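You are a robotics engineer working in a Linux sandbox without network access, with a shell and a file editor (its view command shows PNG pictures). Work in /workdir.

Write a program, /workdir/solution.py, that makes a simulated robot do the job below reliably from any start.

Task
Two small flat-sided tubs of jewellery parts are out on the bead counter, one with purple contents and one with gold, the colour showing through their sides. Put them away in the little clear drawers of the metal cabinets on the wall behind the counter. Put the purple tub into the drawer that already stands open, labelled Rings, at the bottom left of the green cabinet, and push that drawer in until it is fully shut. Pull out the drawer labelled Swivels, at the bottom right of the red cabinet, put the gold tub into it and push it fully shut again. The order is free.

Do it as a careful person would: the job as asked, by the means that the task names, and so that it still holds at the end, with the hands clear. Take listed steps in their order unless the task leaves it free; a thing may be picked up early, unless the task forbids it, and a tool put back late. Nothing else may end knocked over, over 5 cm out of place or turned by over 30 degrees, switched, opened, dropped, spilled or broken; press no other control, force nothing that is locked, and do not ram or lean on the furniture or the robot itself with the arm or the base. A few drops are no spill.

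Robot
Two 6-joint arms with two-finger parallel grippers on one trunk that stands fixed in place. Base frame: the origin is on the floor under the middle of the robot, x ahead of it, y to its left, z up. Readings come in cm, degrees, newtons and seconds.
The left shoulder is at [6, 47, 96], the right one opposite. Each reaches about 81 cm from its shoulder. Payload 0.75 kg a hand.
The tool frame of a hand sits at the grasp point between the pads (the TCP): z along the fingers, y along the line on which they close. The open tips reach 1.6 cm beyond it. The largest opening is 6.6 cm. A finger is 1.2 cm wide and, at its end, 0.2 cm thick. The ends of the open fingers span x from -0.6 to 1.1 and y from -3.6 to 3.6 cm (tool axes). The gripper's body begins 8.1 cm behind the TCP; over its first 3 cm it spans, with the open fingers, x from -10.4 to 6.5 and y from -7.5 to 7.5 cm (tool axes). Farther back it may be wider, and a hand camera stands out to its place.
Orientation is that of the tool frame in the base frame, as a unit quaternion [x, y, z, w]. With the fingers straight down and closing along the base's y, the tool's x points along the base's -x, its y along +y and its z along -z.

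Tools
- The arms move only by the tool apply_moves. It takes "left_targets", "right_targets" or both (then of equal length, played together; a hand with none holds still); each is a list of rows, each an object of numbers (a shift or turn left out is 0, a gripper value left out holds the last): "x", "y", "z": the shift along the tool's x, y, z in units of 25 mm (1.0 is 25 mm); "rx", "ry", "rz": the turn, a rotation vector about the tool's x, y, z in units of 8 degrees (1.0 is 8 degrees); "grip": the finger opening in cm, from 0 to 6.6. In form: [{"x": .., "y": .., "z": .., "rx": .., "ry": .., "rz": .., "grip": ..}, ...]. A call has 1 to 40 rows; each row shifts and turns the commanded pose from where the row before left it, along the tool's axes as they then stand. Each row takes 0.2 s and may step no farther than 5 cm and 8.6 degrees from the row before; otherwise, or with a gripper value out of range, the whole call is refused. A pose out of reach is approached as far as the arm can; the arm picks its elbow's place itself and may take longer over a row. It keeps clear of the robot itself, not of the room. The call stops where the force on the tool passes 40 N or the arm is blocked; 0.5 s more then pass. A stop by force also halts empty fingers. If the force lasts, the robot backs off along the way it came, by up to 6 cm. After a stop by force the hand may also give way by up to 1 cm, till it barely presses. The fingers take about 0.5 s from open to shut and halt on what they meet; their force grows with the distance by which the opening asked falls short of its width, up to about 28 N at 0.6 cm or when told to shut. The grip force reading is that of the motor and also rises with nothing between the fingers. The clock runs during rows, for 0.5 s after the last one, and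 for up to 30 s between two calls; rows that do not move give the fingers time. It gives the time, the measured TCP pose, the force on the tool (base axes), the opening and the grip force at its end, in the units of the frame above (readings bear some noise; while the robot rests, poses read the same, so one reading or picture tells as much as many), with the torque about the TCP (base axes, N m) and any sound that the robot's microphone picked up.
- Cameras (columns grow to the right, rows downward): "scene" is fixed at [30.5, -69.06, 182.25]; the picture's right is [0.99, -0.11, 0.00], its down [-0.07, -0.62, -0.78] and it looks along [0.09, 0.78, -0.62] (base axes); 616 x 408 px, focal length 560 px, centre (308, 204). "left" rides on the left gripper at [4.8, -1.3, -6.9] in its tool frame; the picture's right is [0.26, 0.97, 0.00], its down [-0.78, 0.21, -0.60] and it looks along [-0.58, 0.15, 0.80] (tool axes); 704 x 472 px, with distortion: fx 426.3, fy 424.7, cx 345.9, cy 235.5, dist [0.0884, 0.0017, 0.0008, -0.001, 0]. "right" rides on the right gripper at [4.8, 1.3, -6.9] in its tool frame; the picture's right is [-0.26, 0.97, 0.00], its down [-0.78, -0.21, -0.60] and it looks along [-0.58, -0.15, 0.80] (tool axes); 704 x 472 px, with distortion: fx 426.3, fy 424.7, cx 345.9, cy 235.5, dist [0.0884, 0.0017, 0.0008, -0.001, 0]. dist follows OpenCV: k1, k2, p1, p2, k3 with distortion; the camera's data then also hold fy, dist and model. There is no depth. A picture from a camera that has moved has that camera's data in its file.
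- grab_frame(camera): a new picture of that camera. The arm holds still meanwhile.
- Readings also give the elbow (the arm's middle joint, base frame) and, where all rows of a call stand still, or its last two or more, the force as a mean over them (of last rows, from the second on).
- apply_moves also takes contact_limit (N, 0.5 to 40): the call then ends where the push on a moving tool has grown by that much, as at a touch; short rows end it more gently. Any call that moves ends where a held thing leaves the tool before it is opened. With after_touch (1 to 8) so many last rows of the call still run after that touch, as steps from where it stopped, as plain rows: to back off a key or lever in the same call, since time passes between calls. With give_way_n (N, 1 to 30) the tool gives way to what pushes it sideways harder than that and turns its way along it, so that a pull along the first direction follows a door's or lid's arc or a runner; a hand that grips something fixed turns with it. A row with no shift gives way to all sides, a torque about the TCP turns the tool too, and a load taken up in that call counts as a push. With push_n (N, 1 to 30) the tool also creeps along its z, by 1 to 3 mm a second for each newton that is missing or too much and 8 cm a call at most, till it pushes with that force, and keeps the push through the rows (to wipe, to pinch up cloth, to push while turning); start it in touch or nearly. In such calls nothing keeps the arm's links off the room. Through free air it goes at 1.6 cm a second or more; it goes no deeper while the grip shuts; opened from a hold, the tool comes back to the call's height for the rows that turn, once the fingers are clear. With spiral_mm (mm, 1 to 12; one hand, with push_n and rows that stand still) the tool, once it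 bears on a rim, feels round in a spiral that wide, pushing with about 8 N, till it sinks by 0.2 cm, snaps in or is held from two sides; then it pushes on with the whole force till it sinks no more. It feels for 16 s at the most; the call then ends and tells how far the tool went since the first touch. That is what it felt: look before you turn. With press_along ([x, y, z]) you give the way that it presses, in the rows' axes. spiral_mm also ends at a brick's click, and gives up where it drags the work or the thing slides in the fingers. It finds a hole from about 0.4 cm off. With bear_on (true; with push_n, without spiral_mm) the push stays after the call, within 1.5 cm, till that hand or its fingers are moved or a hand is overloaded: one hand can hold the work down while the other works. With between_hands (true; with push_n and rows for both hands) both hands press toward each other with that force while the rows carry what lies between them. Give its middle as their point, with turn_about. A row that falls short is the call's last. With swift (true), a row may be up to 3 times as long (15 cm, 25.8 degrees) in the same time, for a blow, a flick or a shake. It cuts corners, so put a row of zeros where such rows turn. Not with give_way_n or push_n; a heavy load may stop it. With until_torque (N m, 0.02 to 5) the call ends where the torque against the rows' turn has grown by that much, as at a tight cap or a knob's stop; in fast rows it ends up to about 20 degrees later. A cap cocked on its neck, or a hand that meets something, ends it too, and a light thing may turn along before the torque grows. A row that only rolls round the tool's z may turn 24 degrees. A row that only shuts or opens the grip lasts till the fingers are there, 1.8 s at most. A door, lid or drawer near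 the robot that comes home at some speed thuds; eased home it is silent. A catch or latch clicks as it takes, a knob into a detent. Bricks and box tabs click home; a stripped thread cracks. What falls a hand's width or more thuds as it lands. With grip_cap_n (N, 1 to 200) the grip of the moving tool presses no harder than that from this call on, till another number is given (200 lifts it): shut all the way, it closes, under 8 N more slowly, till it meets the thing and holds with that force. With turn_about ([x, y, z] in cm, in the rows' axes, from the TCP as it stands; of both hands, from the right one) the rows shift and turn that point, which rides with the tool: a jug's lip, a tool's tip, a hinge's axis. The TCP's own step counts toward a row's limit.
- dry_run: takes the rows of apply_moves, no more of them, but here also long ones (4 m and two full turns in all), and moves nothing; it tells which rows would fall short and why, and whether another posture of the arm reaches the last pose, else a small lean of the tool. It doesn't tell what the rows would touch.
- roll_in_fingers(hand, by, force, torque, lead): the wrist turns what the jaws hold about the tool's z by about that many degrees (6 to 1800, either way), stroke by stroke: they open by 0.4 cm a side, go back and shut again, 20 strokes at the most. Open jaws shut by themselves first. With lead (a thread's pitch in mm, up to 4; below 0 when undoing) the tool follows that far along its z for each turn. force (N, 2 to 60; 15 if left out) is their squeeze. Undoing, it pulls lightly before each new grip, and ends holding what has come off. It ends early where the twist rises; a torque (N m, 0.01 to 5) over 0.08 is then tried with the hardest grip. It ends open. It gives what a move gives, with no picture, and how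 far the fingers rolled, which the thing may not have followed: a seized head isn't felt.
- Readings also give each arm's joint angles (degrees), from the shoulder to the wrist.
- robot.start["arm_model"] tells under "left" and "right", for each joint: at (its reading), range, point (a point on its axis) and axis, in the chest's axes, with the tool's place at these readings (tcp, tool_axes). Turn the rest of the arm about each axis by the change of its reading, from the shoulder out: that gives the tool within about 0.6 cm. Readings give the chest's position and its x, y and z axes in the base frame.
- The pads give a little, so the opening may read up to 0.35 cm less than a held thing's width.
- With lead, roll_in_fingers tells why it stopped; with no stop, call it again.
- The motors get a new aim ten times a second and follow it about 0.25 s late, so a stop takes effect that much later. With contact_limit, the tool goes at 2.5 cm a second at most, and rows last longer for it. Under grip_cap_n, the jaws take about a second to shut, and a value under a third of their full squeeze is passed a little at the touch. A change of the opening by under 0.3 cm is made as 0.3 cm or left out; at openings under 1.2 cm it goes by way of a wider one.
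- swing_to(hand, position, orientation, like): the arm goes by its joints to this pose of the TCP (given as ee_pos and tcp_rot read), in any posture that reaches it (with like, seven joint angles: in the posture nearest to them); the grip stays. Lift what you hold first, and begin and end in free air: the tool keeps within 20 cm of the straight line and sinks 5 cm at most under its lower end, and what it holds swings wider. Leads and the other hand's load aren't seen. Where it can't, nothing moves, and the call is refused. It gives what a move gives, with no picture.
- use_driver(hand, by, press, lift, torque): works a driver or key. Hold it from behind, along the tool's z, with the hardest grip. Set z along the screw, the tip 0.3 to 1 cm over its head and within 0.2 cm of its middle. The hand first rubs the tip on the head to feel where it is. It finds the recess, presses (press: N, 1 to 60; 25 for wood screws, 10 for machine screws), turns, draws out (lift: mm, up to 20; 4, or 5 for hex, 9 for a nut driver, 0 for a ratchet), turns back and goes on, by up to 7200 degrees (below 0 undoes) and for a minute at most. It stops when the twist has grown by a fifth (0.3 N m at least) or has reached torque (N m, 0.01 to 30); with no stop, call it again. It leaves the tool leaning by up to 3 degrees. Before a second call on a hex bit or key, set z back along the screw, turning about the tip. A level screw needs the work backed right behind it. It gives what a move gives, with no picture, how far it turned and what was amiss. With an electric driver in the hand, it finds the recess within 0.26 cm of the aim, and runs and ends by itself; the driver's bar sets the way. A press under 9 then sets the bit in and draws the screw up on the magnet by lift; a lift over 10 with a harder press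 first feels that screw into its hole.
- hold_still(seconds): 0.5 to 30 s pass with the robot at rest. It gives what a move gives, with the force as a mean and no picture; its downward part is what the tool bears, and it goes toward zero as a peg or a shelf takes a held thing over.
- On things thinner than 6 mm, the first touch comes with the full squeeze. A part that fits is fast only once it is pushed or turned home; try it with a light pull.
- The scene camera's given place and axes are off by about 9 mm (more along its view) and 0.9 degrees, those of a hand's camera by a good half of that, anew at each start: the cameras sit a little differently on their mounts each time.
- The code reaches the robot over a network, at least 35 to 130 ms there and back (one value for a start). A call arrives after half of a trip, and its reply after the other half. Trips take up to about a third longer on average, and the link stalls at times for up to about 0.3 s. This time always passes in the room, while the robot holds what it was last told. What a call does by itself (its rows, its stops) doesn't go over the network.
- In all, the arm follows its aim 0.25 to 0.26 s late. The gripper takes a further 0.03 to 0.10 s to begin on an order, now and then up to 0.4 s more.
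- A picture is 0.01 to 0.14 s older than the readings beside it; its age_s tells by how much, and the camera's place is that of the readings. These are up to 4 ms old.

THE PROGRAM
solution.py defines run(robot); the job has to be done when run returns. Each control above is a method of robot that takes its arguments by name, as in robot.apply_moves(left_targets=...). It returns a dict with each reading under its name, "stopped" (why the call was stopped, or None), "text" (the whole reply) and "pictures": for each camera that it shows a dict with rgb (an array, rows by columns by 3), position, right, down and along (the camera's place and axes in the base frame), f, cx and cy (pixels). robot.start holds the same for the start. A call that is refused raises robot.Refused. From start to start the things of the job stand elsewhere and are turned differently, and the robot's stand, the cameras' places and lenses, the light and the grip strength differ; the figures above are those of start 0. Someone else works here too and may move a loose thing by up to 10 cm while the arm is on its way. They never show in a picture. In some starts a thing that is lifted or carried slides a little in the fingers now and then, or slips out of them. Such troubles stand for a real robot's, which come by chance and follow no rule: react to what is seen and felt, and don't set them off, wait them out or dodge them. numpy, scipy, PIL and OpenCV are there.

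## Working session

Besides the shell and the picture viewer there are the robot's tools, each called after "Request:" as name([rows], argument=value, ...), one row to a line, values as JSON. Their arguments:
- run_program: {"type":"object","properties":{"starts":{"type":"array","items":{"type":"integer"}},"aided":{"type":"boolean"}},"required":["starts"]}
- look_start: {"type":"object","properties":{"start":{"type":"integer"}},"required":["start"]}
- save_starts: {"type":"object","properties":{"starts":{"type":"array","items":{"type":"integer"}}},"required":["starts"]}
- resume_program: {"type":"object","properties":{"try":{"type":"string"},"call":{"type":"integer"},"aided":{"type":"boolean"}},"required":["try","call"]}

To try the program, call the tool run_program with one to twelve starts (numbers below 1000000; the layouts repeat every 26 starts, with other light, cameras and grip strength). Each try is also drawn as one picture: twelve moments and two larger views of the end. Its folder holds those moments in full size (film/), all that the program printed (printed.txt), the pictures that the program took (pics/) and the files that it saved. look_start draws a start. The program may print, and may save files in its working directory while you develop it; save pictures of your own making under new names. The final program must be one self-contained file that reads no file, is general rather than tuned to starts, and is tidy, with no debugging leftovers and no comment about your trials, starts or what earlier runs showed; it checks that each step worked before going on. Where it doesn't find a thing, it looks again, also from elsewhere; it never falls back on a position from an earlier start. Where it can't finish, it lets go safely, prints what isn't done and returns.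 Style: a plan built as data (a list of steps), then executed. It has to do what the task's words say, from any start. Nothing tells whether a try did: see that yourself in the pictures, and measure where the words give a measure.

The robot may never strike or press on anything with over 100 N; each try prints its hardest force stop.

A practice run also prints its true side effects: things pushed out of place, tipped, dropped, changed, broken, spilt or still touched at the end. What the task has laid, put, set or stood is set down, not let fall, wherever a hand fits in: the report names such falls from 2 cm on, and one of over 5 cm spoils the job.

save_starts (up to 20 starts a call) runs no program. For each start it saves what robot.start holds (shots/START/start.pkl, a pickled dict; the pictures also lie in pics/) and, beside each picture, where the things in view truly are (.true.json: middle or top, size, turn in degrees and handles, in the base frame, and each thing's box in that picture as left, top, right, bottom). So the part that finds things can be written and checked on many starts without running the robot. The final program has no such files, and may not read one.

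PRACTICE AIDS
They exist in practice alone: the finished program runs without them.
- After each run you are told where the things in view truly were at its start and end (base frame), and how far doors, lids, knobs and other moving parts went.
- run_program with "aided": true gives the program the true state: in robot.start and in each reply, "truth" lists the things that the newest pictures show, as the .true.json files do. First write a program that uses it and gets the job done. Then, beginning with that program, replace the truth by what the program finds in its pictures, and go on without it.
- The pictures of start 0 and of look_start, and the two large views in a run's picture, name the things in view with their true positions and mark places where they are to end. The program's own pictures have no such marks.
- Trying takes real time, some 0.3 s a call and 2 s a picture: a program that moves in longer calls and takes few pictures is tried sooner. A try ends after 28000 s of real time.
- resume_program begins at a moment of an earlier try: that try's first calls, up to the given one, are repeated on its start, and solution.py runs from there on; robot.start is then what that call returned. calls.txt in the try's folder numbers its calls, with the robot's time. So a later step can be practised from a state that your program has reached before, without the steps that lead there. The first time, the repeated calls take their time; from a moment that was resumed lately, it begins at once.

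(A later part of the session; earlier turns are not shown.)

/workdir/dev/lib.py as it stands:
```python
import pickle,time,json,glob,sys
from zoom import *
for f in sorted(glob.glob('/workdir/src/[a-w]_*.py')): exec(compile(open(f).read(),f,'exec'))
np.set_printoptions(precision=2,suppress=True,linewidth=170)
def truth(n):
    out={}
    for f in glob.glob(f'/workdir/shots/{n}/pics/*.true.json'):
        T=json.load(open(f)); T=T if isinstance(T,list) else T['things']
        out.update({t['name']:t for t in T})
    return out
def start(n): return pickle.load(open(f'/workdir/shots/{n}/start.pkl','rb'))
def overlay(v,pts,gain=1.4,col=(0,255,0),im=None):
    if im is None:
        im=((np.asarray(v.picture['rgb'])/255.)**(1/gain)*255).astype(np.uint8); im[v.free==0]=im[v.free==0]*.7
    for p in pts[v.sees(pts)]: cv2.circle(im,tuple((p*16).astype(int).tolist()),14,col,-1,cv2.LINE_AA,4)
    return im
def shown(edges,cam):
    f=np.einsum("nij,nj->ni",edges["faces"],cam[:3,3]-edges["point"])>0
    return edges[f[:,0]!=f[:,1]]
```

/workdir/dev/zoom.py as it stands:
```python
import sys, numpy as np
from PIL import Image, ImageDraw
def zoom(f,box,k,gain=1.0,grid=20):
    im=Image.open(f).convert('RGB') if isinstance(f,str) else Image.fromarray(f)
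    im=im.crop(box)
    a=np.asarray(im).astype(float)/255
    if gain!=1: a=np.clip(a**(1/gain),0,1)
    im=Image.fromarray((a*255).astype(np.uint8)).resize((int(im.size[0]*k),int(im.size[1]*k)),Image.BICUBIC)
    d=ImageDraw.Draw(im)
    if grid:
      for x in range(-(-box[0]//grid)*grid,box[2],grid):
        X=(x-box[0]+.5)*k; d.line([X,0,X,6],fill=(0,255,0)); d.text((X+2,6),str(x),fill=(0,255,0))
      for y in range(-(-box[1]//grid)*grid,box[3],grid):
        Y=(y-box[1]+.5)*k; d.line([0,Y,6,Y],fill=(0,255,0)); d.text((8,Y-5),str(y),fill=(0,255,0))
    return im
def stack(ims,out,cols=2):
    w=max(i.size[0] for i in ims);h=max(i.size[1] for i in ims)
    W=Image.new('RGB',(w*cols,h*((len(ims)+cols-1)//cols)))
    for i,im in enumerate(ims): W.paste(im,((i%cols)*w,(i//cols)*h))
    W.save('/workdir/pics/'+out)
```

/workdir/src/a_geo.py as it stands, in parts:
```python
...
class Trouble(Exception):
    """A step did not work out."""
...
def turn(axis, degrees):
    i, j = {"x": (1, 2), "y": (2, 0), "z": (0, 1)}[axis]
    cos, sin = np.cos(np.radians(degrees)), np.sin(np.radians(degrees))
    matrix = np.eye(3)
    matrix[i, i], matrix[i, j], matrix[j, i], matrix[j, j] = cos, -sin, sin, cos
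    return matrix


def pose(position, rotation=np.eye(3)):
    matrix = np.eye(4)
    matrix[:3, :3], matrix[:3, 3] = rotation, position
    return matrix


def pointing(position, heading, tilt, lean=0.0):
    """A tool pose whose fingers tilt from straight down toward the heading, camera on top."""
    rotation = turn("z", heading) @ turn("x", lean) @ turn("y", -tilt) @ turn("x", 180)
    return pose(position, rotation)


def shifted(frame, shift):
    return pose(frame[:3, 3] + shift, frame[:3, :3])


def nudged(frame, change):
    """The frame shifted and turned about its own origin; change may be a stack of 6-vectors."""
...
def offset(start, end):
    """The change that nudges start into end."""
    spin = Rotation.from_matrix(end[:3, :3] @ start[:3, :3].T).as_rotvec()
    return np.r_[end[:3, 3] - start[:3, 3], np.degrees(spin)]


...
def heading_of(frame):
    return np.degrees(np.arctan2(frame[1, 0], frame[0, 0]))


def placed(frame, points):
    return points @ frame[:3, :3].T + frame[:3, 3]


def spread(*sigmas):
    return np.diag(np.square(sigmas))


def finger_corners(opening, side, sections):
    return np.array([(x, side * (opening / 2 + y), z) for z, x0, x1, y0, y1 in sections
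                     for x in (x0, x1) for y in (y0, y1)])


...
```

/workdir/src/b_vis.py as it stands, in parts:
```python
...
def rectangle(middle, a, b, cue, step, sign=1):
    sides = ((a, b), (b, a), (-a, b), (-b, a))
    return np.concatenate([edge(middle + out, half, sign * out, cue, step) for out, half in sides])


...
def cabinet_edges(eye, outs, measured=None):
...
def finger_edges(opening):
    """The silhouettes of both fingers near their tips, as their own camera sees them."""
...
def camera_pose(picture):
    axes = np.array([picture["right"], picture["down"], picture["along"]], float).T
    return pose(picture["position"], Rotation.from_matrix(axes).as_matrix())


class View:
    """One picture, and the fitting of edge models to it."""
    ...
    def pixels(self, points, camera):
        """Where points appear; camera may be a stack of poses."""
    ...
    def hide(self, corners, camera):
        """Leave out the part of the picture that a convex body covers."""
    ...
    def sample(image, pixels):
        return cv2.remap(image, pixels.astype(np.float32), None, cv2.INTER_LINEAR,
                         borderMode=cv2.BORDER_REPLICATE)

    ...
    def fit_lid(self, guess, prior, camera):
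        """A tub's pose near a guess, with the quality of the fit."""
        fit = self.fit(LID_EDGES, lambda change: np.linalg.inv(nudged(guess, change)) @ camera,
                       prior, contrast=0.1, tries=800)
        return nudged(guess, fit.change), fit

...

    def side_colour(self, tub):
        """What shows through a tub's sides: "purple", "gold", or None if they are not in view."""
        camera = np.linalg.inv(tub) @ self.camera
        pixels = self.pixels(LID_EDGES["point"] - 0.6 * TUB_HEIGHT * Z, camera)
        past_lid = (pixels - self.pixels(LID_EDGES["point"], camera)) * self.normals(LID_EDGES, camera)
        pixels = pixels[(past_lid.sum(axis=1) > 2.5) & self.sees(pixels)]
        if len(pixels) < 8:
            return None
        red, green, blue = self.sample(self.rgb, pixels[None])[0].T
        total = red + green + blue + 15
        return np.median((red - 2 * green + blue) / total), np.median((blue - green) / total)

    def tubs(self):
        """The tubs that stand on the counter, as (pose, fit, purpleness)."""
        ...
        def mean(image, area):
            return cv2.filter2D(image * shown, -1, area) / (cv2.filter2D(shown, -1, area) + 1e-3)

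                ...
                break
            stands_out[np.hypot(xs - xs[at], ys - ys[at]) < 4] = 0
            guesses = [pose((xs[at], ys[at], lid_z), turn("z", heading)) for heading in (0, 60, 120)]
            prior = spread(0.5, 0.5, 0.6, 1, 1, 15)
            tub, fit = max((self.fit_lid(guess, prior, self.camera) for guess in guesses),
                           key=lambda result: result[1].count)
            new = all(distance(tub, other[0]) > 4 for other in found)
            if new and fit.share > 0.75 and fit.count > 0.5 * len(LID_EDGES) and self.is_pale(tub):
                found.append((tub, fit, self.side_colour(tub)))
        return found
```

```bash
cd /workdir/dev; cat > t3.py <<'E'
from lib import *
from multiprocessing import Pool
cv2.setNumThreads(1)
def one(a):
    n,h=a; S=start(n); c=S['pictures'][h]
    T=pose(S[h+'_ee_pos'],Rotation.from_quat(S[h+'_tcp_rot']).as_matrix()); M=np.linalg.inv(T)@camera_pose(c)
    sg=-1 if h=='left' else 1
    N=pose([4.8,1.3*sg,-6.9],Rotation.from_euler('xyz',[-36.63,0.02,90+14.82*sg],degrees=True).as_matrix())
    v=View(c); f=v.fit(finger_edges(6.6),lambda x:nudged(M,x),spread(.6,.6,.6,.5,.5,.5),contrast=.15,tries=3000)
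    return f'{n}{h[0]} given {offset(N,M).round(1)} fit-given {f.change.round(1)} {f.share:.2f}'
R=Pool(2).map(one,[(n,h) for n in range(0,16) for h in('left','right')])
print('\n'.join(R))
E
OMP_NUM_THREADS=1 python t3.py
```

```text
0l given [-0.1  0.1 -0.1  0.  -0.1  0.1] fit-given [ 0.4  0.1  0.1  0.1  0.2 -0.1] 0.99
0r given [ 0.  -0.1  0.  -0.  -0.   0.1] fit-given [ 0.3  0.2 -0.1  0.3  0.2 -0.3] 0.97
1l given [-0.1  0.1 -0.1 -0.   0.1  0. ] fit-given [-0.6  0.2  1.1  0.2 -0.4  0. ] 0.99
1r given [ 0.  -0.1 -0.  -0.1  0.   0. ] fit-given [ 0.2  0.5 -0.6 -0.  -0.3  0.2] 0.91
2l given [ 0.1  0.  -0.1  0.  -0.   0. ] fit-given [-0.8  0.4  0.8 -0.1 -0.   0. ] 0.82
2r given [-0.1  0.   0.  -0.1 -0.1  0.1] fit-given [ 0.2  0.1  0.1  0.5  0.1 -0.5] 0.87
3l given [-0.1  0.1 -0.1 -0.   0.1  0.1] fit-given [ 0.2 -0.3 -0.1 -0.   0.1  0.1] 0.90
3r given [-0.  -0.1  0.  -0.  -0.1  0.2] fit-given [ 0.3  0.3 -0.3 -0.2  0.2  0.2] 0.96
4l given [ 0.1  0.  -0.1 -0.   0.1 -0. ] fit-given [ 0.3  0.1 -0.2 -0.1 -0.1  0. ] 1.00
4r given [-0.1  0.   0.   0.1  0.1 -0. ] fit-given [-0.2 -0.4  0.2 -0.2 -0.2  0.4] 0.90
5l given [-0.5  0.2  0.6  0.1  0.  -0. ] fit-given [ 1.6 -0.1 -1.5  0.3 -0.  -0.5] 0.99
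5r given [-0.1 -0.  -0.  -0.   0.1 -0. ] fit-given [-0.3 -0.4 -0.1  0.1  0.   0.3] 0.94
6l given [-0.  -0.  -0.1  0.  -0.1  0.1] fit-given [-0.2  0.3  1.3 -0.1 -0.1 -0.3] 0.96
6r given [-0.   0.   0.  -0.1  0.   0.1] fit-given [-0.   0.  -0.3 -0.   0.1 -0.3] 0.94
7l given [ 0.   0.1 -0.1 -0.   0.  -0. ] fit-given [-0.3  0.4  0.6 -0.4  0.  -0.1] 0.96
7r given [-0.1 -0.1  0.   0.1  0.   0. ] fit-given [-0.3  0.2  0.   0.2 -0.1 -0.1] 0.93
8l given [ 0.  -0.  -0.1 -0.   0.1  0.1] fit-given [ 0.4  0.2  0.4 -0.  -0.3 -0.3] 0.97
8r given [-0.   0.  -0.   0.1  0.1  0.1] fit-given [-0.   0.4 -0.3 -0.1 -0.2  0. ] 1.00
9l given [-0.  -0.  -0.1  0.1 -0.1 -0. ] fit-given [ 0.  -0.2  0.1  0.1  0.1 -0.2] 0.97
9r given [-0.   0.   0.   0.1 -0.   0. ] fit-given [-0.2  0.2 -0.6 -0.3 -0.2  0.1] 0.84
10l given [-0.  -0.  -0.1 -0.1 -0.  -0.2] fit-given [-0.1 -0.3  0.6  0.3  0.3  0. ] 1.00
10r given [ 0.   0.   0.  -0.  -0.1 -0. ] fit-given [-0.1 -0.4 -0.2  0.3 -0.1 -0.5] 0.87
11l given [ 0.   0.1 -0.1 -0.  -0.  -0.1] fit-given [-0.2  0.3  0.4  0.2  0.  -0.2] 0.84
11r given [-0.  -0.1 -0.  -0.  -0.   0. ] fit-given [-0.4 -0.1  0.   0.2 -0.3 -0.1] 0.96
12l given [ 0.   0.  -0.1 -0.  -0.  -0.1] fit-given [-0.5 -0.1  0.4 -0.5 -0.2  0.7] 1.00
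12r given [-0.1 -0.  -0.   0.  -0.  -0. ] fit-given [-0.2 -0.   0.4 -0.2  0.2 -0.1] 0.96
13l given [ 0.   0.1 -0.1 -0.   0.1 -0.1] fit-given [ 0.4  0.1  0.8  0.1 -0.  -0.3] 1.00
13r given [-0.1 -0.1  0.  -0.   0.1 -0. ] fit-given [ 0.3 -0.2 -0.   0.2  0.   0.1] 0.94
14l given [ 0.   0.  -0.1 -0.   0.1  0.1] fit-given [ 0.8  0.1 -1.  -0.2  0.   0.1] 0.91
14r given [-0.   0.  -0.  -0.1  0.   0.2] fit-given [ 0.4 -0.  -0.2  0.2 -0.1 -0.5] 0.97
15l given [ 0.1  0.1 -0.1  0.1 -0.  -0. ] fit-given [ 0.1  0.3 -0.2 -0.1 -0.1 -0.2] 0.96
15r given [-0.1 -0.   0.  -0.  -0.   0. ] fit-given [-0.  -0.1  0.1  0.  -0.2  0. ] 0.93
```

```bash
cd /workdir/src; python - <<'E'
s=open('b_vis.py').read()
s=s.replace('''    def side_colour(self, tub):
        """What shows through a tub's sides: "purple", "gold", or None if they are not in view."""
''','''    def purpleness(self, tub):
        """Above 0 if a tub's sides show purple, below 0 if gold, 0 if they are not in view."""
''')
s=s.replace('''            return None
        red, green, blue = self.sample(self.rgb, pixels[None])[0].T
        total = red + green + blue + 15
        return np.median((red - 2 * green + blue) / total), np.median((blue - green) / total)
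''','''            return 0.0
        red, green, blue = self.sample(self.rgb, pixels[None])[0].T
        return 0.05 + np.median((red - 3 * green + 2 * blue) / (red + green + blue + 15))
''').replace('self.side_colour(tub)','self.purpleness(tub)')
open('b_vis.py','w').write(s)
E
cat > c_arm.py <<'E'

# ---------------------------------------------------------------- arms

# Balls (x, y, z, radius) that cover the open hand, in the tool frame.
HAND_BALLS = np.array([(0.45, -3.3, 0.8, 0.9), (0.45, 3.3, 0.8, 0.9), (0.3, -4.1, -1.5, 1.5),
                       (0.3, 4.1, -1.5, 1.5), (0.1, -4.8, -4.5, 2.5), (0.1, 4.8, -4.5, 2.5),
                       (0, -5, -10, 3), (0, 5, -10, 3), (0, 0, -11, 4), (4.3, 0, -8.5, 2.5),
                       (-7.3, 0, -11.5, 3.5), (-3.5, 0, -12, 3.5), (0, 0, -16, 4.2), (0, 0, -20, 4.5)])


def rows_between(start, end):
    change = offset(start, end)
    count = int(max(np.linalg.norm(change[:3]) / 4.8, np.linalg.norm(change[3:]) / 8.4)) + 1
    rows = []
    for k in range(count):
        axes = nudged(start, change * k / count)[:3, :3]
        values = np.r_[change[:3] @ axes / 2.5, change[3:] @ axes / 8] / count
        rows.append(dict(zip(("x", "y", "z", "rx", "ry", "rz"), values.tolist())))
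    return rows


class Arm:
    """An arm with its hand and camera. Poses are true ones in the room frame unless said."""

    UPPER, FORE, HAND, CRANK = 30.585, 30.0, 19.98, 11.23

    def __init__(self, robot, side, room_shift):
        model = robot.start["arm_model"][side]
        self.robot, self.side, self.reply = robot, side, robot.start
        self.shoulder = np.add(model["point"][1], robot.start["chest position"])
        self.sign = np.sign(model["axis"][0][2])
        self.limits = np.delete(np.array(model["range"]), 2, axis=0)
        self.limits[2, 0], self.limits[4, 0] = 30, 12
        # How far the true joints lie from their readings, then the shift into the room frame.
        self.error = np.r_[np.zeros(6), room_shift]
        self.doubt = spread(1.5, 1, 1, 4, 2.5, 1.5, 0.7, 1, 0.4)
        self.looked_from = self.read()
        # Friction: how far each joint's aim has to lead it, going down (row 0) and up (row 1).
        self.lead = np.array([(-0.2, -1.4, -0.7, -0.4, -0.3, -0.3), (0.2, 0.4, 0.5, 0.4, 0.3, 0.3)])
        self.aim = self.read()
        self.mount = np.linalg.inv(self.reading()) @ camera_pose(robot.start["pictures"][side])
        self.mount_known = False
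        self.held = None

    def chain(self, joints):
        """The elbow's place and the tool's pose in the base frame."""
        swing = turn("z", self.sign * joints[0])
        elbow = self.shoulder + self.UPPER * (swing @ turn("y", joints[1] + self.CRANK))[:, 2]
        fore = swing @ turn("y", joints[1] + joints[2])
        tool = (fore @ turn("z", self.sign * joints[3]) @ turn("y", joints[4])
                @ turn("z", self.sign * joints[5]))
        return elbow, pose(elbow + self.FORE * fore[:, 2] + self.HAND * tool[:, 2], tool)

    def solve(self, tool):
        """Joint angles for a pose in the base frame; the arm is stretched if that is too far."""
        wrist = tool[:3, 3] - self.HAND * tool[:3, 2] - self.shoulder
        cosine = (wrist @ wrist - self.UPPER ** 2 - self.FORE ** 2) / (2 * self.UPPER * self.FORE)
        bend = np.arccos(np.clip(cosine, -1, 1))
        lift = (np.arctan2(np.hypot(*wrist[:2]), wrist[2])
                - np.arctan2(self.FORE * np.sin(bend), self.UPPER + self.FORE * np.cos(bend)))
        swing, lift, bend = np.degrees([np.arctan2(wrist[1], wrist[0]), lift, bend])
        rest = (turn("z", swing) @ turn("y", lift + bend)).T @ tool[:3, :3]
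        roll, pitch, spin = np.degrees([np.arctan2(rest[1, 2], rest[0, 2]),
                                        np.arccos(np.clip(rest[2, 2], -1, 1)),
                                        np.arctan2(rest[2, 1], -rest[2, 0])])
        return np.array([self.sign * swing, lift - self.CRANK, bend + self.CRANK,
                         self.sign * roll, pitch, self.sign * spin])

    def reading(self):
        rotation = Rotation.from_quat(self.reply[self.side + "_tcp_rot"]).as_matrix()
        return pose(self.reply[self.side + "_ee_pos"], rotation)

    def read(self):
        return self.solve(self.reading())

    def opening(self):
        return self.reply[self.side + "_opening"]

    def tool(self, joints=None, error=None):
        """Where the tool truly is when the joints read so, by default as they do now."""
        joints = self.read() if joints is None else joints
        error = self.error if error is None else error
        return shifted(self.chain(joints + error[:6])[1], error[6:])

    def joints_for(self, tool):
        return self.solve(shifted(tool, -self.error[6:])) - self.error[:6]

    def slack(self, joints):
        """How many degrees the joint nearest to a limit has left."""
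        return np.minimum(joints - self.limits[:, 0], self.limits[:, 1] - joints).min()

    def balls(self, joints):
        """Centres and radii of balls that cover the forearm, the hand and what it holds."""
        elbow = self.chain(joints + self.error[:6])[0] + self.error[6:]
        tool = self.tool(joints)
        balls = HAND_BALLS
        if self.held is not None:
            balls = np.vstack([balls, np.r_[placed(self.held, TUB_CORNERS).mean(axis=0), 4.0]])
        fore = np.linspace(tool[:3, 3] - self.HAND * tool[:3, 2], elbow, 6)[1:]
        return np.vstack([placed(tool, balls[:, :3]), fore]), np.r_[balls[:, 3], np.full(5, 4.0)]

    def send(self, rows, **options):
        """Play rows, and tell whether they ran to their end."""
        for first in range(0, len(rows), 40):
            targets = {self.side + "_targets": rows[first:first + 40]}
            self.reply = self.robot.apply_moves(**targets, **options)
            if self.reply["stopped"]:
                self.aim = self.read()
                return False
        return True

    def follow(self, path, learn=True):
        """Go through these joint readings, leading each joint by its friction."""
        rows, last, way = [], self.read(), np.full(6, -1)
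        for joints in path:
            moves = np.abs(joints - last) > 0.08
            way = np.where(moves, joints > last, way)
            aim = np.where(moves, joints + self.lead[way, range(6)], self.aim)
            rows += rows_between(self.chain(self.aim)[1], self.chain(aim)[1])
            self.aim, last = aim, np.where(moves, joints, last)
        if not self.send(rows):
            raise Trouble(f"the {self.side} arm was stopped: {self.reply['stopped']}")
        if learn:
            moved = np.flatnonzero(way >= 0)
            self.lead[way[moved], moved] = np.clip(self.aim - self.read(), -3, 3)[moved]

    def line(self, goal, step=2.0, learn=True):
        """Move the tool straight to the goal, by about step cm a row."""
        start = self.tool()
        change = offset(start, goal)
        count = int(max(np.linalg.norm(change[:3]), np.linalg.norm(change[3:]) / 3) / step) + 1
        path = [self.joints_for(nudged(start, change * (k + 1) / count)) for k in range(count)]
        if min(map(self.slack, path)) < -8:
            raise Trouble(f"the {self.side} arm does not reach there")
        self.follow(path, learn)

    def settle(self, goal, within=0.12):
        """Move to the goal in free air and take out what friction leaves over."""
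        for _ in range(4):
            miss = offset(self.tool(), goal)
            if np.abs(miss[:3]).max() < within and np.abs(miss[3:]).max() < 1:
                return
            self.line(goal, step=1.0)

    def grip(self, opening, **options):
        self.send([{"grip": float(opening)}], **options)

    def view(self):
        """A new picture of the hand's camera, without the fingers and what they hold."""
        view = View(self.robot.grab_frame(camera=self.side)["pictures"][self.side])
        if not self.mount_known:
            fit = view.fit(finger_edges(self.opening()), lambda change: nudged(self.mount, change),
                           spread(0.7, 0.5, 0.7, 0.4, 0.4, 0.4), contrast=0.15, tries=3000)
            if fit.share > 0.88:
                self.mount, self.mount_known = nudged(self.mount, fit.change), True
        for side, k in itertools.product((-1, 1), range(len(FINGER) - 1)):
            view.hide(finger_corners(self.opening(), side, FINGER[k:k + 2]), self.mount)
        view.camera = self.tool() @ self.mount
        return view

    def locate(self, view, outs, drawer=None, unsure=0.3):
        """Correct the arm's error by the cabinets in view, and measure how far a drawer is out.

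        Gives the drawer's opening, or None if the picture does not fit.
        """
        if self.held is not None:
            view.hide(placed(self.held, TUB_CORNERS), self.mount)
        joints, tool = self.read(), self.tool()
        wander = min(1.0, 0.15 + np.abs(joints - self.looked_from).max() / 50)
        doubt = self.doubt + wander ** 2 * spread(0.3, 0.3, 0.3, 1.5, 0.7, 0.7, 0.25, 0.25, 0.25)
        slope = np.array([offset(tool, self.tool(error=self.error + step)) for step in 0.01 * np.eye(9)]).T * 100
        prior = np.eye(7) * unsure ** 2
        prior[:6, :6] = slope @ doubt @ slope.T
        fit = view.fit(cabinet_edges(view.camera[:3, 3], outs, drawer),
                       lambda change: nudged(tool, change) @ self.mount, prior, tries=2500)
        self.fit = fit
        if not self.mount_known or fit.count < 50 or fit.share < 0.5:
            return None
        gain = doubt @ slope.T @ np.linalg.inv(prior[:6, :6])
        self.error = self.error + gain @ fit.change[:6]
        self.doubt = doubt - gain @ (prior - fit.covariance)[:6, :6] @ gain.T
        self.error[6:] += offset(self.tool(), nudged(tool, fit.change))[:3]
        self.looked_from = joints
        view.camera = self.tool() @ self.mount
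        return outs.get(drawer, 0.0) + fit.change[6]

    def held_tub(self, view, guess):
        """The pose in the tool frame of a tub between the fingers, or None."""
        tub, fit = view.fit_lid(guess, spread(0.5, 0.12, 0.5, 1.5, 8, 1.5), self.mount)
        self.fit = fit
        return tub if fit.count > 25 and fit.share > 0.7 else None

E
cd ../dev; cat > x1.py <<'E'

LOG=[]
def run(robot):
    np.set_printoptions(precision=2,suppress=True,linewidth=170)
    try: experiment(robot)
    finally:
        import pickle; pickle.dump(LOG,open('log.pkl','wb'))
def experiment(robot):
    T={t['name']:t for t in robot.start['truth']}
    yr=T['rings drawer']['centre'][1]
    a=Arm(robot,'left' if yr>0 else 'right',-yr*Y); outs={'Rings':11.5,'Swivels':0.}
    def look(tag,drawer='Rings'):
        v=a.view(); t0=a.tool(); o=a.locate(v,outs,drawer); LOG.append((tag,v.picture,a.tool(),a.mount,a.opening(),a.held))
        print(tag,'out',o and round(o,2),a.fit.count,round(a.fit.share,2),'corr',offset(t0,a.tool()))
    def joints(goal):
        q0,q1=a.read(),a.joints_for(goal); a.follow(np.linspace(q0,q1,int(np.abs(q1-q0).max()/5)+2)[1:])
    def settle(goal):
        o=[]
        for k in range(4):
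            m=offset(a.tool(),goal); o.append(m[:3].round(2).tolist())
            if np.abs(m[:3]).max()<.1: break
            a.line(goal,1.0)
        print('  settle',o)
    def grasp(tub,al,over=1.0,deep=1.1):
        G=pointing(np.zeros(3),heading_of(tub),al)
        tip=placed(tub,np.array([TUB_LENGTH/2-over,0,-deep]))
        return shifted(G,tip-G[:3,:3]@[.45,0,TIP_Z])
    joints(pointing((50,0,114),0,65)); look('hover')
    t=T['rings tub']; c=np.array(t['centre'])+[0,-yr,1.35]
    hs=[t['yaw']+90,t['yaw']-90]; d=c-a.shoulder+[0,yr,0]
    hd=max(hs,key=lambda h:turn('z',h)[:,0]@d); tub=pose(c,turn('z',hd)); al=15
    a.line(pointing((42,0,116),0,50))
    G=grasp(tub,al); print('slack',a.slack(a.joints_for(G)),a.joints_for(G))
    joints(shifted(G,16*Z))
    for h in (10,3.5,3.5):
        a.line(shifted(G,h*Z)); settle(shifted(G,h*Z))
        v=a.view(); new,f=v.fit_lid(tub,spread(1,1,.5,1,1,4),v.camera); print('tub',h,offset(tub,new),f.count,v.purpleness(new)); LOG.append(('tub',v.picture,a.tool(),a.mount,a.opening(),None))
        tub=pose(new[:3,3],turn('z',heading_of(new))); G=grasp(tub,al)
    a.line(shifted(G,.5*Z),.8); settle(G)
    a.grip(0); print('grip',a.opening(),a.reply[a.side+'_grip_force'])
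    guess=np.linalg.inv(a.tool())@tub
    a.line(shifted(G,8*Z),1.5)
    v=a.view(); a.held=a.held_tub(v,guess); print('held',offset(guess,a.held),a.fit.count,a.fit.share,a.opening()); LOG.append(('held',v.picture,a.tool(),a.mount,a.opening(),a.held))
    a.line(shifted(G,22*Z))
    be=55
    def spot(gap):
        P=pointing(np.zeros(3),0,be); C=placed(P@a.held,TUB_CORNERS)
        return shifted(P,[55.6-C[:,0].min(),-C[:,1].mean(),FLOOR_Z+gap-C[:,2].min()])
    joints(shifted(spot(9),-6*X)); look('near')
    a.line(spot(7)); settle(spot(7)); look('above')
    v=a.view(); h=a.held_tub(v,a.held); print('held',h is not None and offset(a.held,h),a.fit.count,a.fit.share)
    for gap in (4,2,1,.5,0,-.5):
        a.line(spot(gap),.7,learn=gap>1.5)
        if gap>1.5: settle(spot(gap))
        look('gap%.1f'%gap)
        print('   miss',offset(a.tool(),spot(gap)),'F',a.reply[a.side+'_wrist_force'],'lead',a.aim-a.read(),'tip z',placed(a.tool(),np.array([0,0,TIP_Z]))[2].round(2))
    a.grip(5.3); a.held=None; look('open')
    a.line(shifted(a.tool(),[-3,0,6]),1.); look('out')
    a.grip(0)
    def push(x): 
        P=pointing(np.zeros(3),0,62); return shifted(P,[x,0,102.6]-P[:3,:3]@[.2,0,TIP_Z])
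    a.line(shifted(push(51),6*Z)); a.line(push(52)); settle(push(52)); look('before push')
    a.line(push(63),1.,learn=False); outs['Rings']=2.7; look('pushing')
    a.line(push(66.5),.4,learn=False); outs['Rings']=0; look('pushed'); print('   miss',offset(a.tool(),push(66.5)),'F',a.reply[a.side+'_wrist_force'])
    a.line(shifted(push(58),3*Z)); a.grip(6.6); look('shut')
E
cat ../src/[a-c]_*.py x1.py > ../solution.py
```

```text
(no output)
```

Request:
run_program(starts=[5], aided=true)

```text
start 5: the program crashed; ended at 65 s after 52 calls; force stops 1, the hardest at 42 N; side effects: rings drawer is still touched; picture: runs/009_start5/film.png
truly, at the start (base frame, cm): rings tub middle [33.4, 15.2, 87.4], turned -124.0 degrees; rings compartment top [59.6, 12.2, 98.8], turned -90.0 degrees; rings drawer middle [61.4, 12.2, 100.4], slid to 11.5 (shut 0.0, open 11.5); swivels drawer middle [72.9, 26.2, 100.4], slid to 0.0 (shut 0.0, open 11.5); swivels tub middle [40.6, 26.1, 87.4], turned -91.0 degrees; kettle lid middle [41.1, -18.5, 107.5], turned to -0.0 degrees (shut 0.0, open 82.0); kettle switch middle [31.3, -23.7, 89.8], turned to 0.0 degrees (shut 0.0, open 14.0); kettle middle [41.0, -21.3, 97.4], turned -90.0 degrees; portion cup middle [45.5, 35.0, 89.3], turned 0.0 degrees; portion cup middle [45.5, 44.0, 89.3], turned 0.0 degrees; kettle base middle [41.0, -18.2, 87.1], turned -90.0 degrees; drops tub middle [70.1, 34.4, 120.1], turned -92.0 degrees; bugles tub middle [70.1, 26.2, 120.1], turned -92.0 degrees; numbers tub middle [70.1, 26.2, 126.7], turned -87.0 degrees; loops tub middle [70.1, 34.4, 113.5], turned -91.0 degrees; tabs tub middle [70.1, 26.2, 113.5], turned -89.0 degrees
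truly, at the end (base frame, cm): rings tub middle [71.8, 12.2, 100.3], turned -89.0 degrees; rings compartment top [71.1, 12.2, 98.8], turned -90.0 degrees; rings drawer middle [72.9, 12.2, 100.4], slid to -0.0 (shut 0.0, open 11.5); swivels drawer middle [72.9, 26.2, 100.4], slid to 0.0 (shut 0.0, open 11.5); swivels tub middle [40.6, 26.1, 87.4], turned -91.0 degrees; wax drawer middle [72.9, 12.2, 107.0], slid to 0.0 (shut 0.0, open 11.5); labels tub middle [70.1, 4.0, 106.9], turned -93.0 degrees; snow tub middle [70.1, 12.2, 113.5], turned -90.0 degrees; links drawer middle [72.9, 4.0, 100.4], slid to 0.0 (shut 0.0, open 11.5); labels drawer middle [72.9, 4.0, 107.0], slid to 0.0 (shut 0.0, open 11.5); snow drawer middle [72.9, 12.2, 113.6], slid to -0.0 (shut 0.0, open 11.5); suns drawer middle [72.9, 4.0, 113.6], slid to 0.0 (shut 0.0, open 11.5); cones tub middle [70.1, 26.2, 106.9], turned -89.0 degrees; cones drawer middle [72.9, 26.2, 107.0], slid to -0.0 (shut 0.0, open 11.5); bails tub middle [70.1, -4.2, 100.3], turned -85.0 degrees; bails drawer middle [72.9, -4.2, 100.4], slid to -0.0 (shut 0.0, open 11.5)
truly, parts that move: rings drawer slides from 0 (shut) to 115 (open) mm: 115 at the start, -0 to 115 on the way, -0 at the end; swivels drawer slides from 0 (shut) to 115 (open) mm: 0 at the start, 0 to 0 on the way, 0 at the end; kettle lid turns from 0 (shut) to 82 (open) degrees: -0 at the start, -0 to -0 on the way, -0 at the end; kettle switch turns from 0 (shut) to 14 (open) degrees: 0 at the start, 0 to 0 on the way, 0 at the end; snow drawer slides from 0 (shut) to 115 (open) mm: -0 at the start, -0 to -0 on the way, -0 at the end; crowns drawer slides from 0 (shut) to 115 (open) mm: 0 at the start, 0 to 0 on the way, 0 at the end; wax drawer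 slides from 0 (shut) to 115 (open) mm: 0 at the start, 0 to 0 on the way, 0 at the end; suns drawer slides from 0 (shut) to 115 (open) mm: 0 at the start, 0 to 0 on the way, 0 at the end
0.08, -0.15, 0.13], [0.09, 0.08, -0.2]]
gap4.0 out 11.45 244 0.59 corr [-0.02 -0.01 -0.01  0.02  0.   -0.05]
   miss [ 0.    0.02 -0.03 -0.15 -0.16 -0.01] F [-16.7, 15.8, -7.5] lead [-0.29 -0.26  0.68 -0.42 -0.84  0.49] tip z 107.19
  settle [[-0.05, 0.13, -0.24], [-0.04, -0.01, -0.01]]
gap2.0 out 11.43 162 0.52 corr [ 0.    0.   -0.03 -0.01  0.05  0.04]
   miss [-0.04 -0.01  0.02  0.33  0.12  0.17] F [18.2, -18.5, 3.8] lead [-0.15 -2.38  0.46 -0.48 -0.22  0.37] tip z 105.14
gap1.0 out None 139 0.48 corr [0. 0. 0. 0. 0. 0.]
   miss [-0.07  0.01 -0.48  0.49  0.47  0.15] F [1.0, -1.1, 5.9] lead [ 0.13  0.06  0.58 -0.49 -0.53  0.36] tip z 104.65
gap0.5 out None 124 0.47 corr [0. 0. 0. 0. 0. 0.]
   miss [-0.03  0.06 -0.55  0.34  0.47  0.22] F [0.9, -0.9, 5.9] lead [ 0.04  0.05  0.74 -0.51 -0.72  0.57] tip z 104.22
gap0.0 out None 111 0.46 corr [0. 0. 0. 0. 0. 0.]
   miss [-0.02  0.05 -0.51  0.34  0.47  0.24] F [1.7, -0.3, 5.6] lead [ 0.06  0.08  0.61 -0.47 -0.62  0.51] tip z 103.68
gap-0.5 out 11.34 115 0.5 corr [ 0.01  0.06  0.03  0.    0.02 -0.01]
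   miss [-0.12  0.05 -0.87  0.6   0.85  0.27] F [2.7, -2.7, 8.7] lead [ 0.07  0.14  0.94 -0.34 -0.55  0.44] tip z 103.55
open out None 109 0.46 corr [0. 0. 0. 0. 0. 0.]
out out 11.46 354 0.64 corr [ 0.02 -0.    0.01 -0.   -0.08 -0.01]
  settle [[0.06, -0.11, -0.23], [-0.03, -0.01, 0.07]]
before push out 11.46 110 0.67 corr [-0.05 -0.08  0.13  0.16  0.19 -0.01]
pushing out 2.38 118 0.59 corr [ 0.03  0.03 -0.11 -0.26  0.14  0.18]
Traceback (most recent call last):
  File "solution.py", line 639, in run
    try: experiment(robot)
         ~~~~~~~~~~^^^^^^^
  File "solution.py", line 698, in experiment
    a.line(push(66.5),.4,learn=False); outs['Rings']=0; look('pushed'); print('   miss',offset(a.tool(),push(66.5)),'F',a.reply[a.side+'_wrist_force'])
    ~~~~~~^^^^^^^^^^^^^^^^^^^^^^^^^^^
  File "solution.py", line 577, in line
    self.follow(path, learn)
    ~~~~~~~~~~~^^^^^^^^^^^^^
  File "solution.py", line 564, in follow
    raise Trouble(f"the {self.side} arm was stopped: {self.reply['stopped']}")
<run_path>.Trouble: the left arm was stopped: stopped in row 9 (left hand): the force on the tool passed its limit at 42 N (the readings are from after the stop); the commanded pose is now the measured one
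```

```bash
cd /workdir; head -22 runs/009_start5/printed.txt; cd dev; cat > v4.py <<'E'
from lib import *
L=pickle.load(open(sys.argv[1]+'/log.pkl','rb'))
ims=[]
for i in map(int,sys.argv[2].split(',')):
    tag,pic,tool,mount,op,held=L[i]; v=View(pic); cam=tool@mount
    out=float(sys.argv[3]) if len(sys.argv)>3 else 11.5
    im=overlay(v,v.pixels(shown(cabinet_edges(cam[:3,3],{'Rings':out,'Swivels':0}),cam)['point'],cam))
    if held is not None: im=overlay(v,v.pixels(placed(held,LID_EDGES['point']),mount),col=(255,0,0),im=im)
    ims.append(Image.fromarray(im)); print(i,tag)
stack(ims,'m.png',2)
E
python v4.py ../runs/009_start5 4,6,11,13
```

```text
hover out 11.5 633 0.74 corr [-0.12 -0.39  0.16 -0.27 -0.82 -0.16]
slack 14.42467929121014 [  50.24   12.81  108.23   -5.07   45.   -160.58]
  settle [[-0.32, -0.12, -0.25], [-0.07, 0.05, -0.02]]
tub 10 [ 0.04 -0.29 -0.22  0.13 -0.02 -0.03] 86 -0.09431292
  settle [[-0.01, -0.16, 0.06], [-0.02, 0.08, -0.1]]
tub 3.5 [ 0.05  0.07  0.01  0.22 -0.07  0.03] 86 -0.06397855
  settle [[-0.1, -0.07, 0.04]]
tub 3.5 [-0.01  0.02  0.    0.3  -0.1   0.03] 86 -0.0650371
  settle [[-0.09, -0.1, -0.51], [-0.06, -0.06, -0.05]]
grip 4.58 32.7
held [-0.07 -0.02  0.13 -0.39 -2.57  0.18] 65 0.9701492537313433 4.58
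near out 11.5 342 0.68 corr [-0.01  0.05  0.01  0.11 -0.09  0.08]
  settle [[-0.09, 0.04, 0.04]]
above out 11.44 329 0.62 corr [-0.03 -0.07 -0.01 -0.1  -0.07  0.07]
held [-0.07  0.03  0.11 -0.02  4.23 -0.28] 67 0.9852941176470589
  settle [[-0.17, 0.12, 0.71], [0.0, -0.16, 0.41], [0.08, -0.15, 0.13], [0.09, 0.08, -0.2]]
gap4.0 out 11.45 244 0.59 corr [-0.02 -0.01 -0.01  0.02  0.   -0.05]
   miss [ 0.    0.02 -0.03 -0.15 -0.16 -0.01] F [-16.7, 15.8, -7.5] lead [-0.29 -0.26  0.68 -0.42 -0.84  0.49] tip z 107.19
  settle [[-0.05, 0.13, -0.24], [-0.04, -0.01, -0.01]]
gap2.0 out 11.43 162 0.52 corr [ 0.    0.   -0.03 -0.01  0.05  0.04]
   miss [-0.04 -0.01  0.02  0.33  0.12  0.17] F [18.2, -18.5, 3.8] lead [-0.15 -2.38  0.46 -0.48 -0.22  0.37] tip z 105.14
gap1.0 out None 139 0.48 corr [0. 0. 0. 0. 0. 0.]
4 held
6 above
11 gap0.0
13 open
```

View /workdir/pics/m.png

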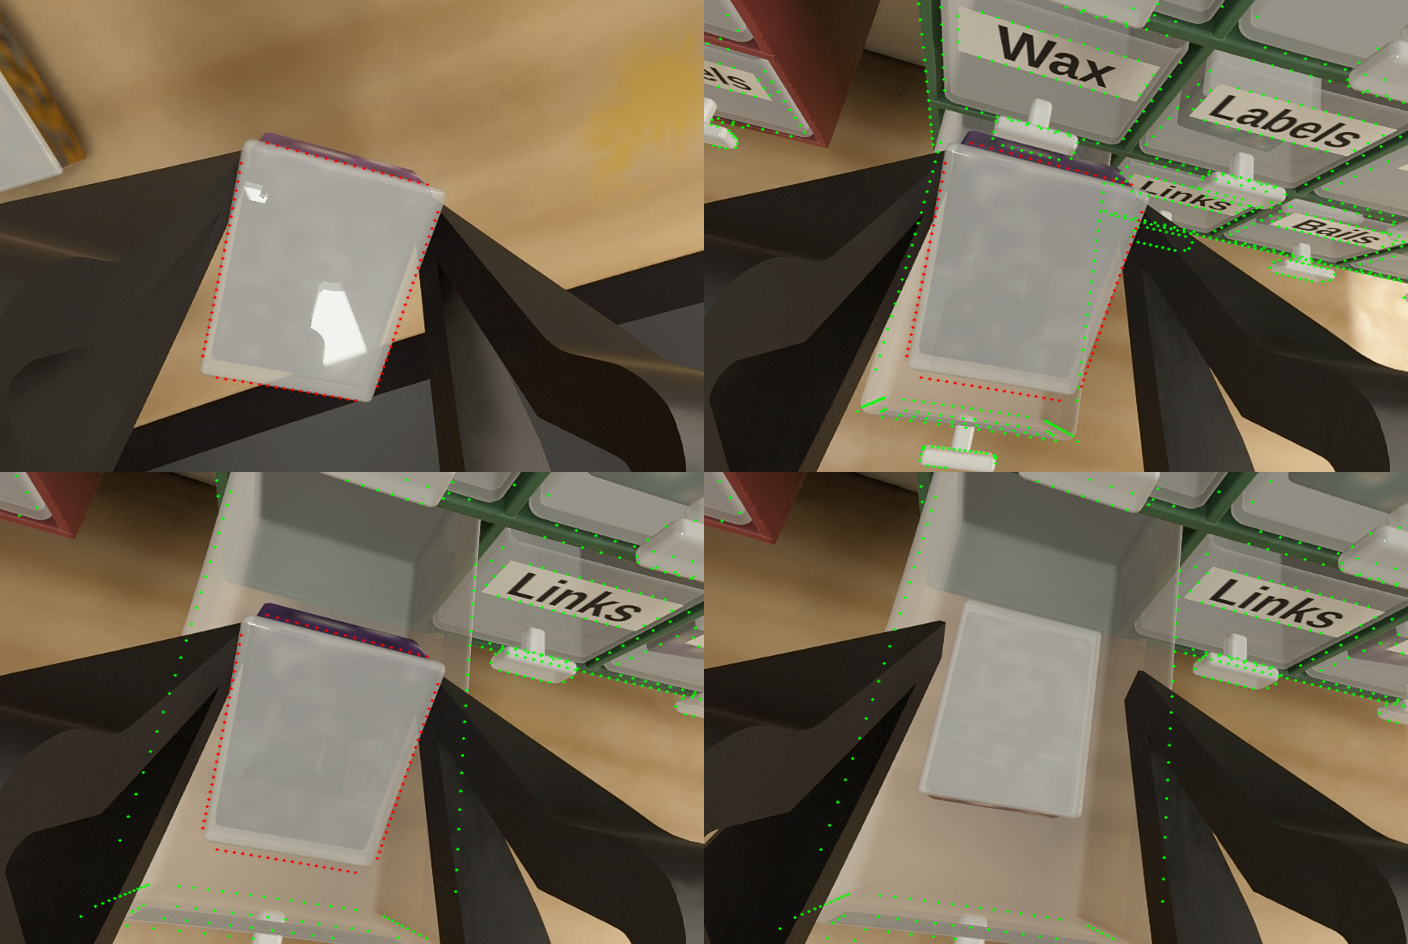

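```bash
cd /workdir/dev; cat > v5.py <<'E'
from lib import *
L=pickle.load(open('../runs/009_start5/log.pkl','rb'))
ims=[]
tag,pic,tool,mount,op,held=L[4]; v=View(pic)
im=None
for ins,dz,col in ((0,0,(255,0,0)),(.3,2.75,(0,255,0))):
    E=rectangle(-dz*Z,(TUB_LENGTH/2-ins)*X,(TUB_WIDTH/2-ins)*Y,0,.3); im=overlay(v,v.pixels(placed(held,E['point']),mount),col=col,im=im)
ims.append(zoom(im,(220,110,460,230),2.9,1.3,0))
for i in (1,):
    tag,pic,tool,mount,op,held=L[i]; v=View(pic); v.camera=tool@mount
    im=None
    for tub,f,p in v.tubs():
        print(tub[:3,3],f.count,p)
        for ins,dz,col in ((0,0,(255,0,0)),(.3,2.75,(0,255,0))):
            E=rectangle(-dz*Z,(TUB_LENGTH/2-ins)*X,(TUB_WIDTH/2-ins)*Y,0,.3); im=overlay(v,v.pixels(placed(tub,E['point']),v.camera),col=col,im=im)
    ims.append(zoom(im,(0,0,704,350),1,1.3,0))
stack(ims,'m.png',2)
E
python v5.py
```

```text
[33.44  2.71 88.53] 86 -0.09448056
```

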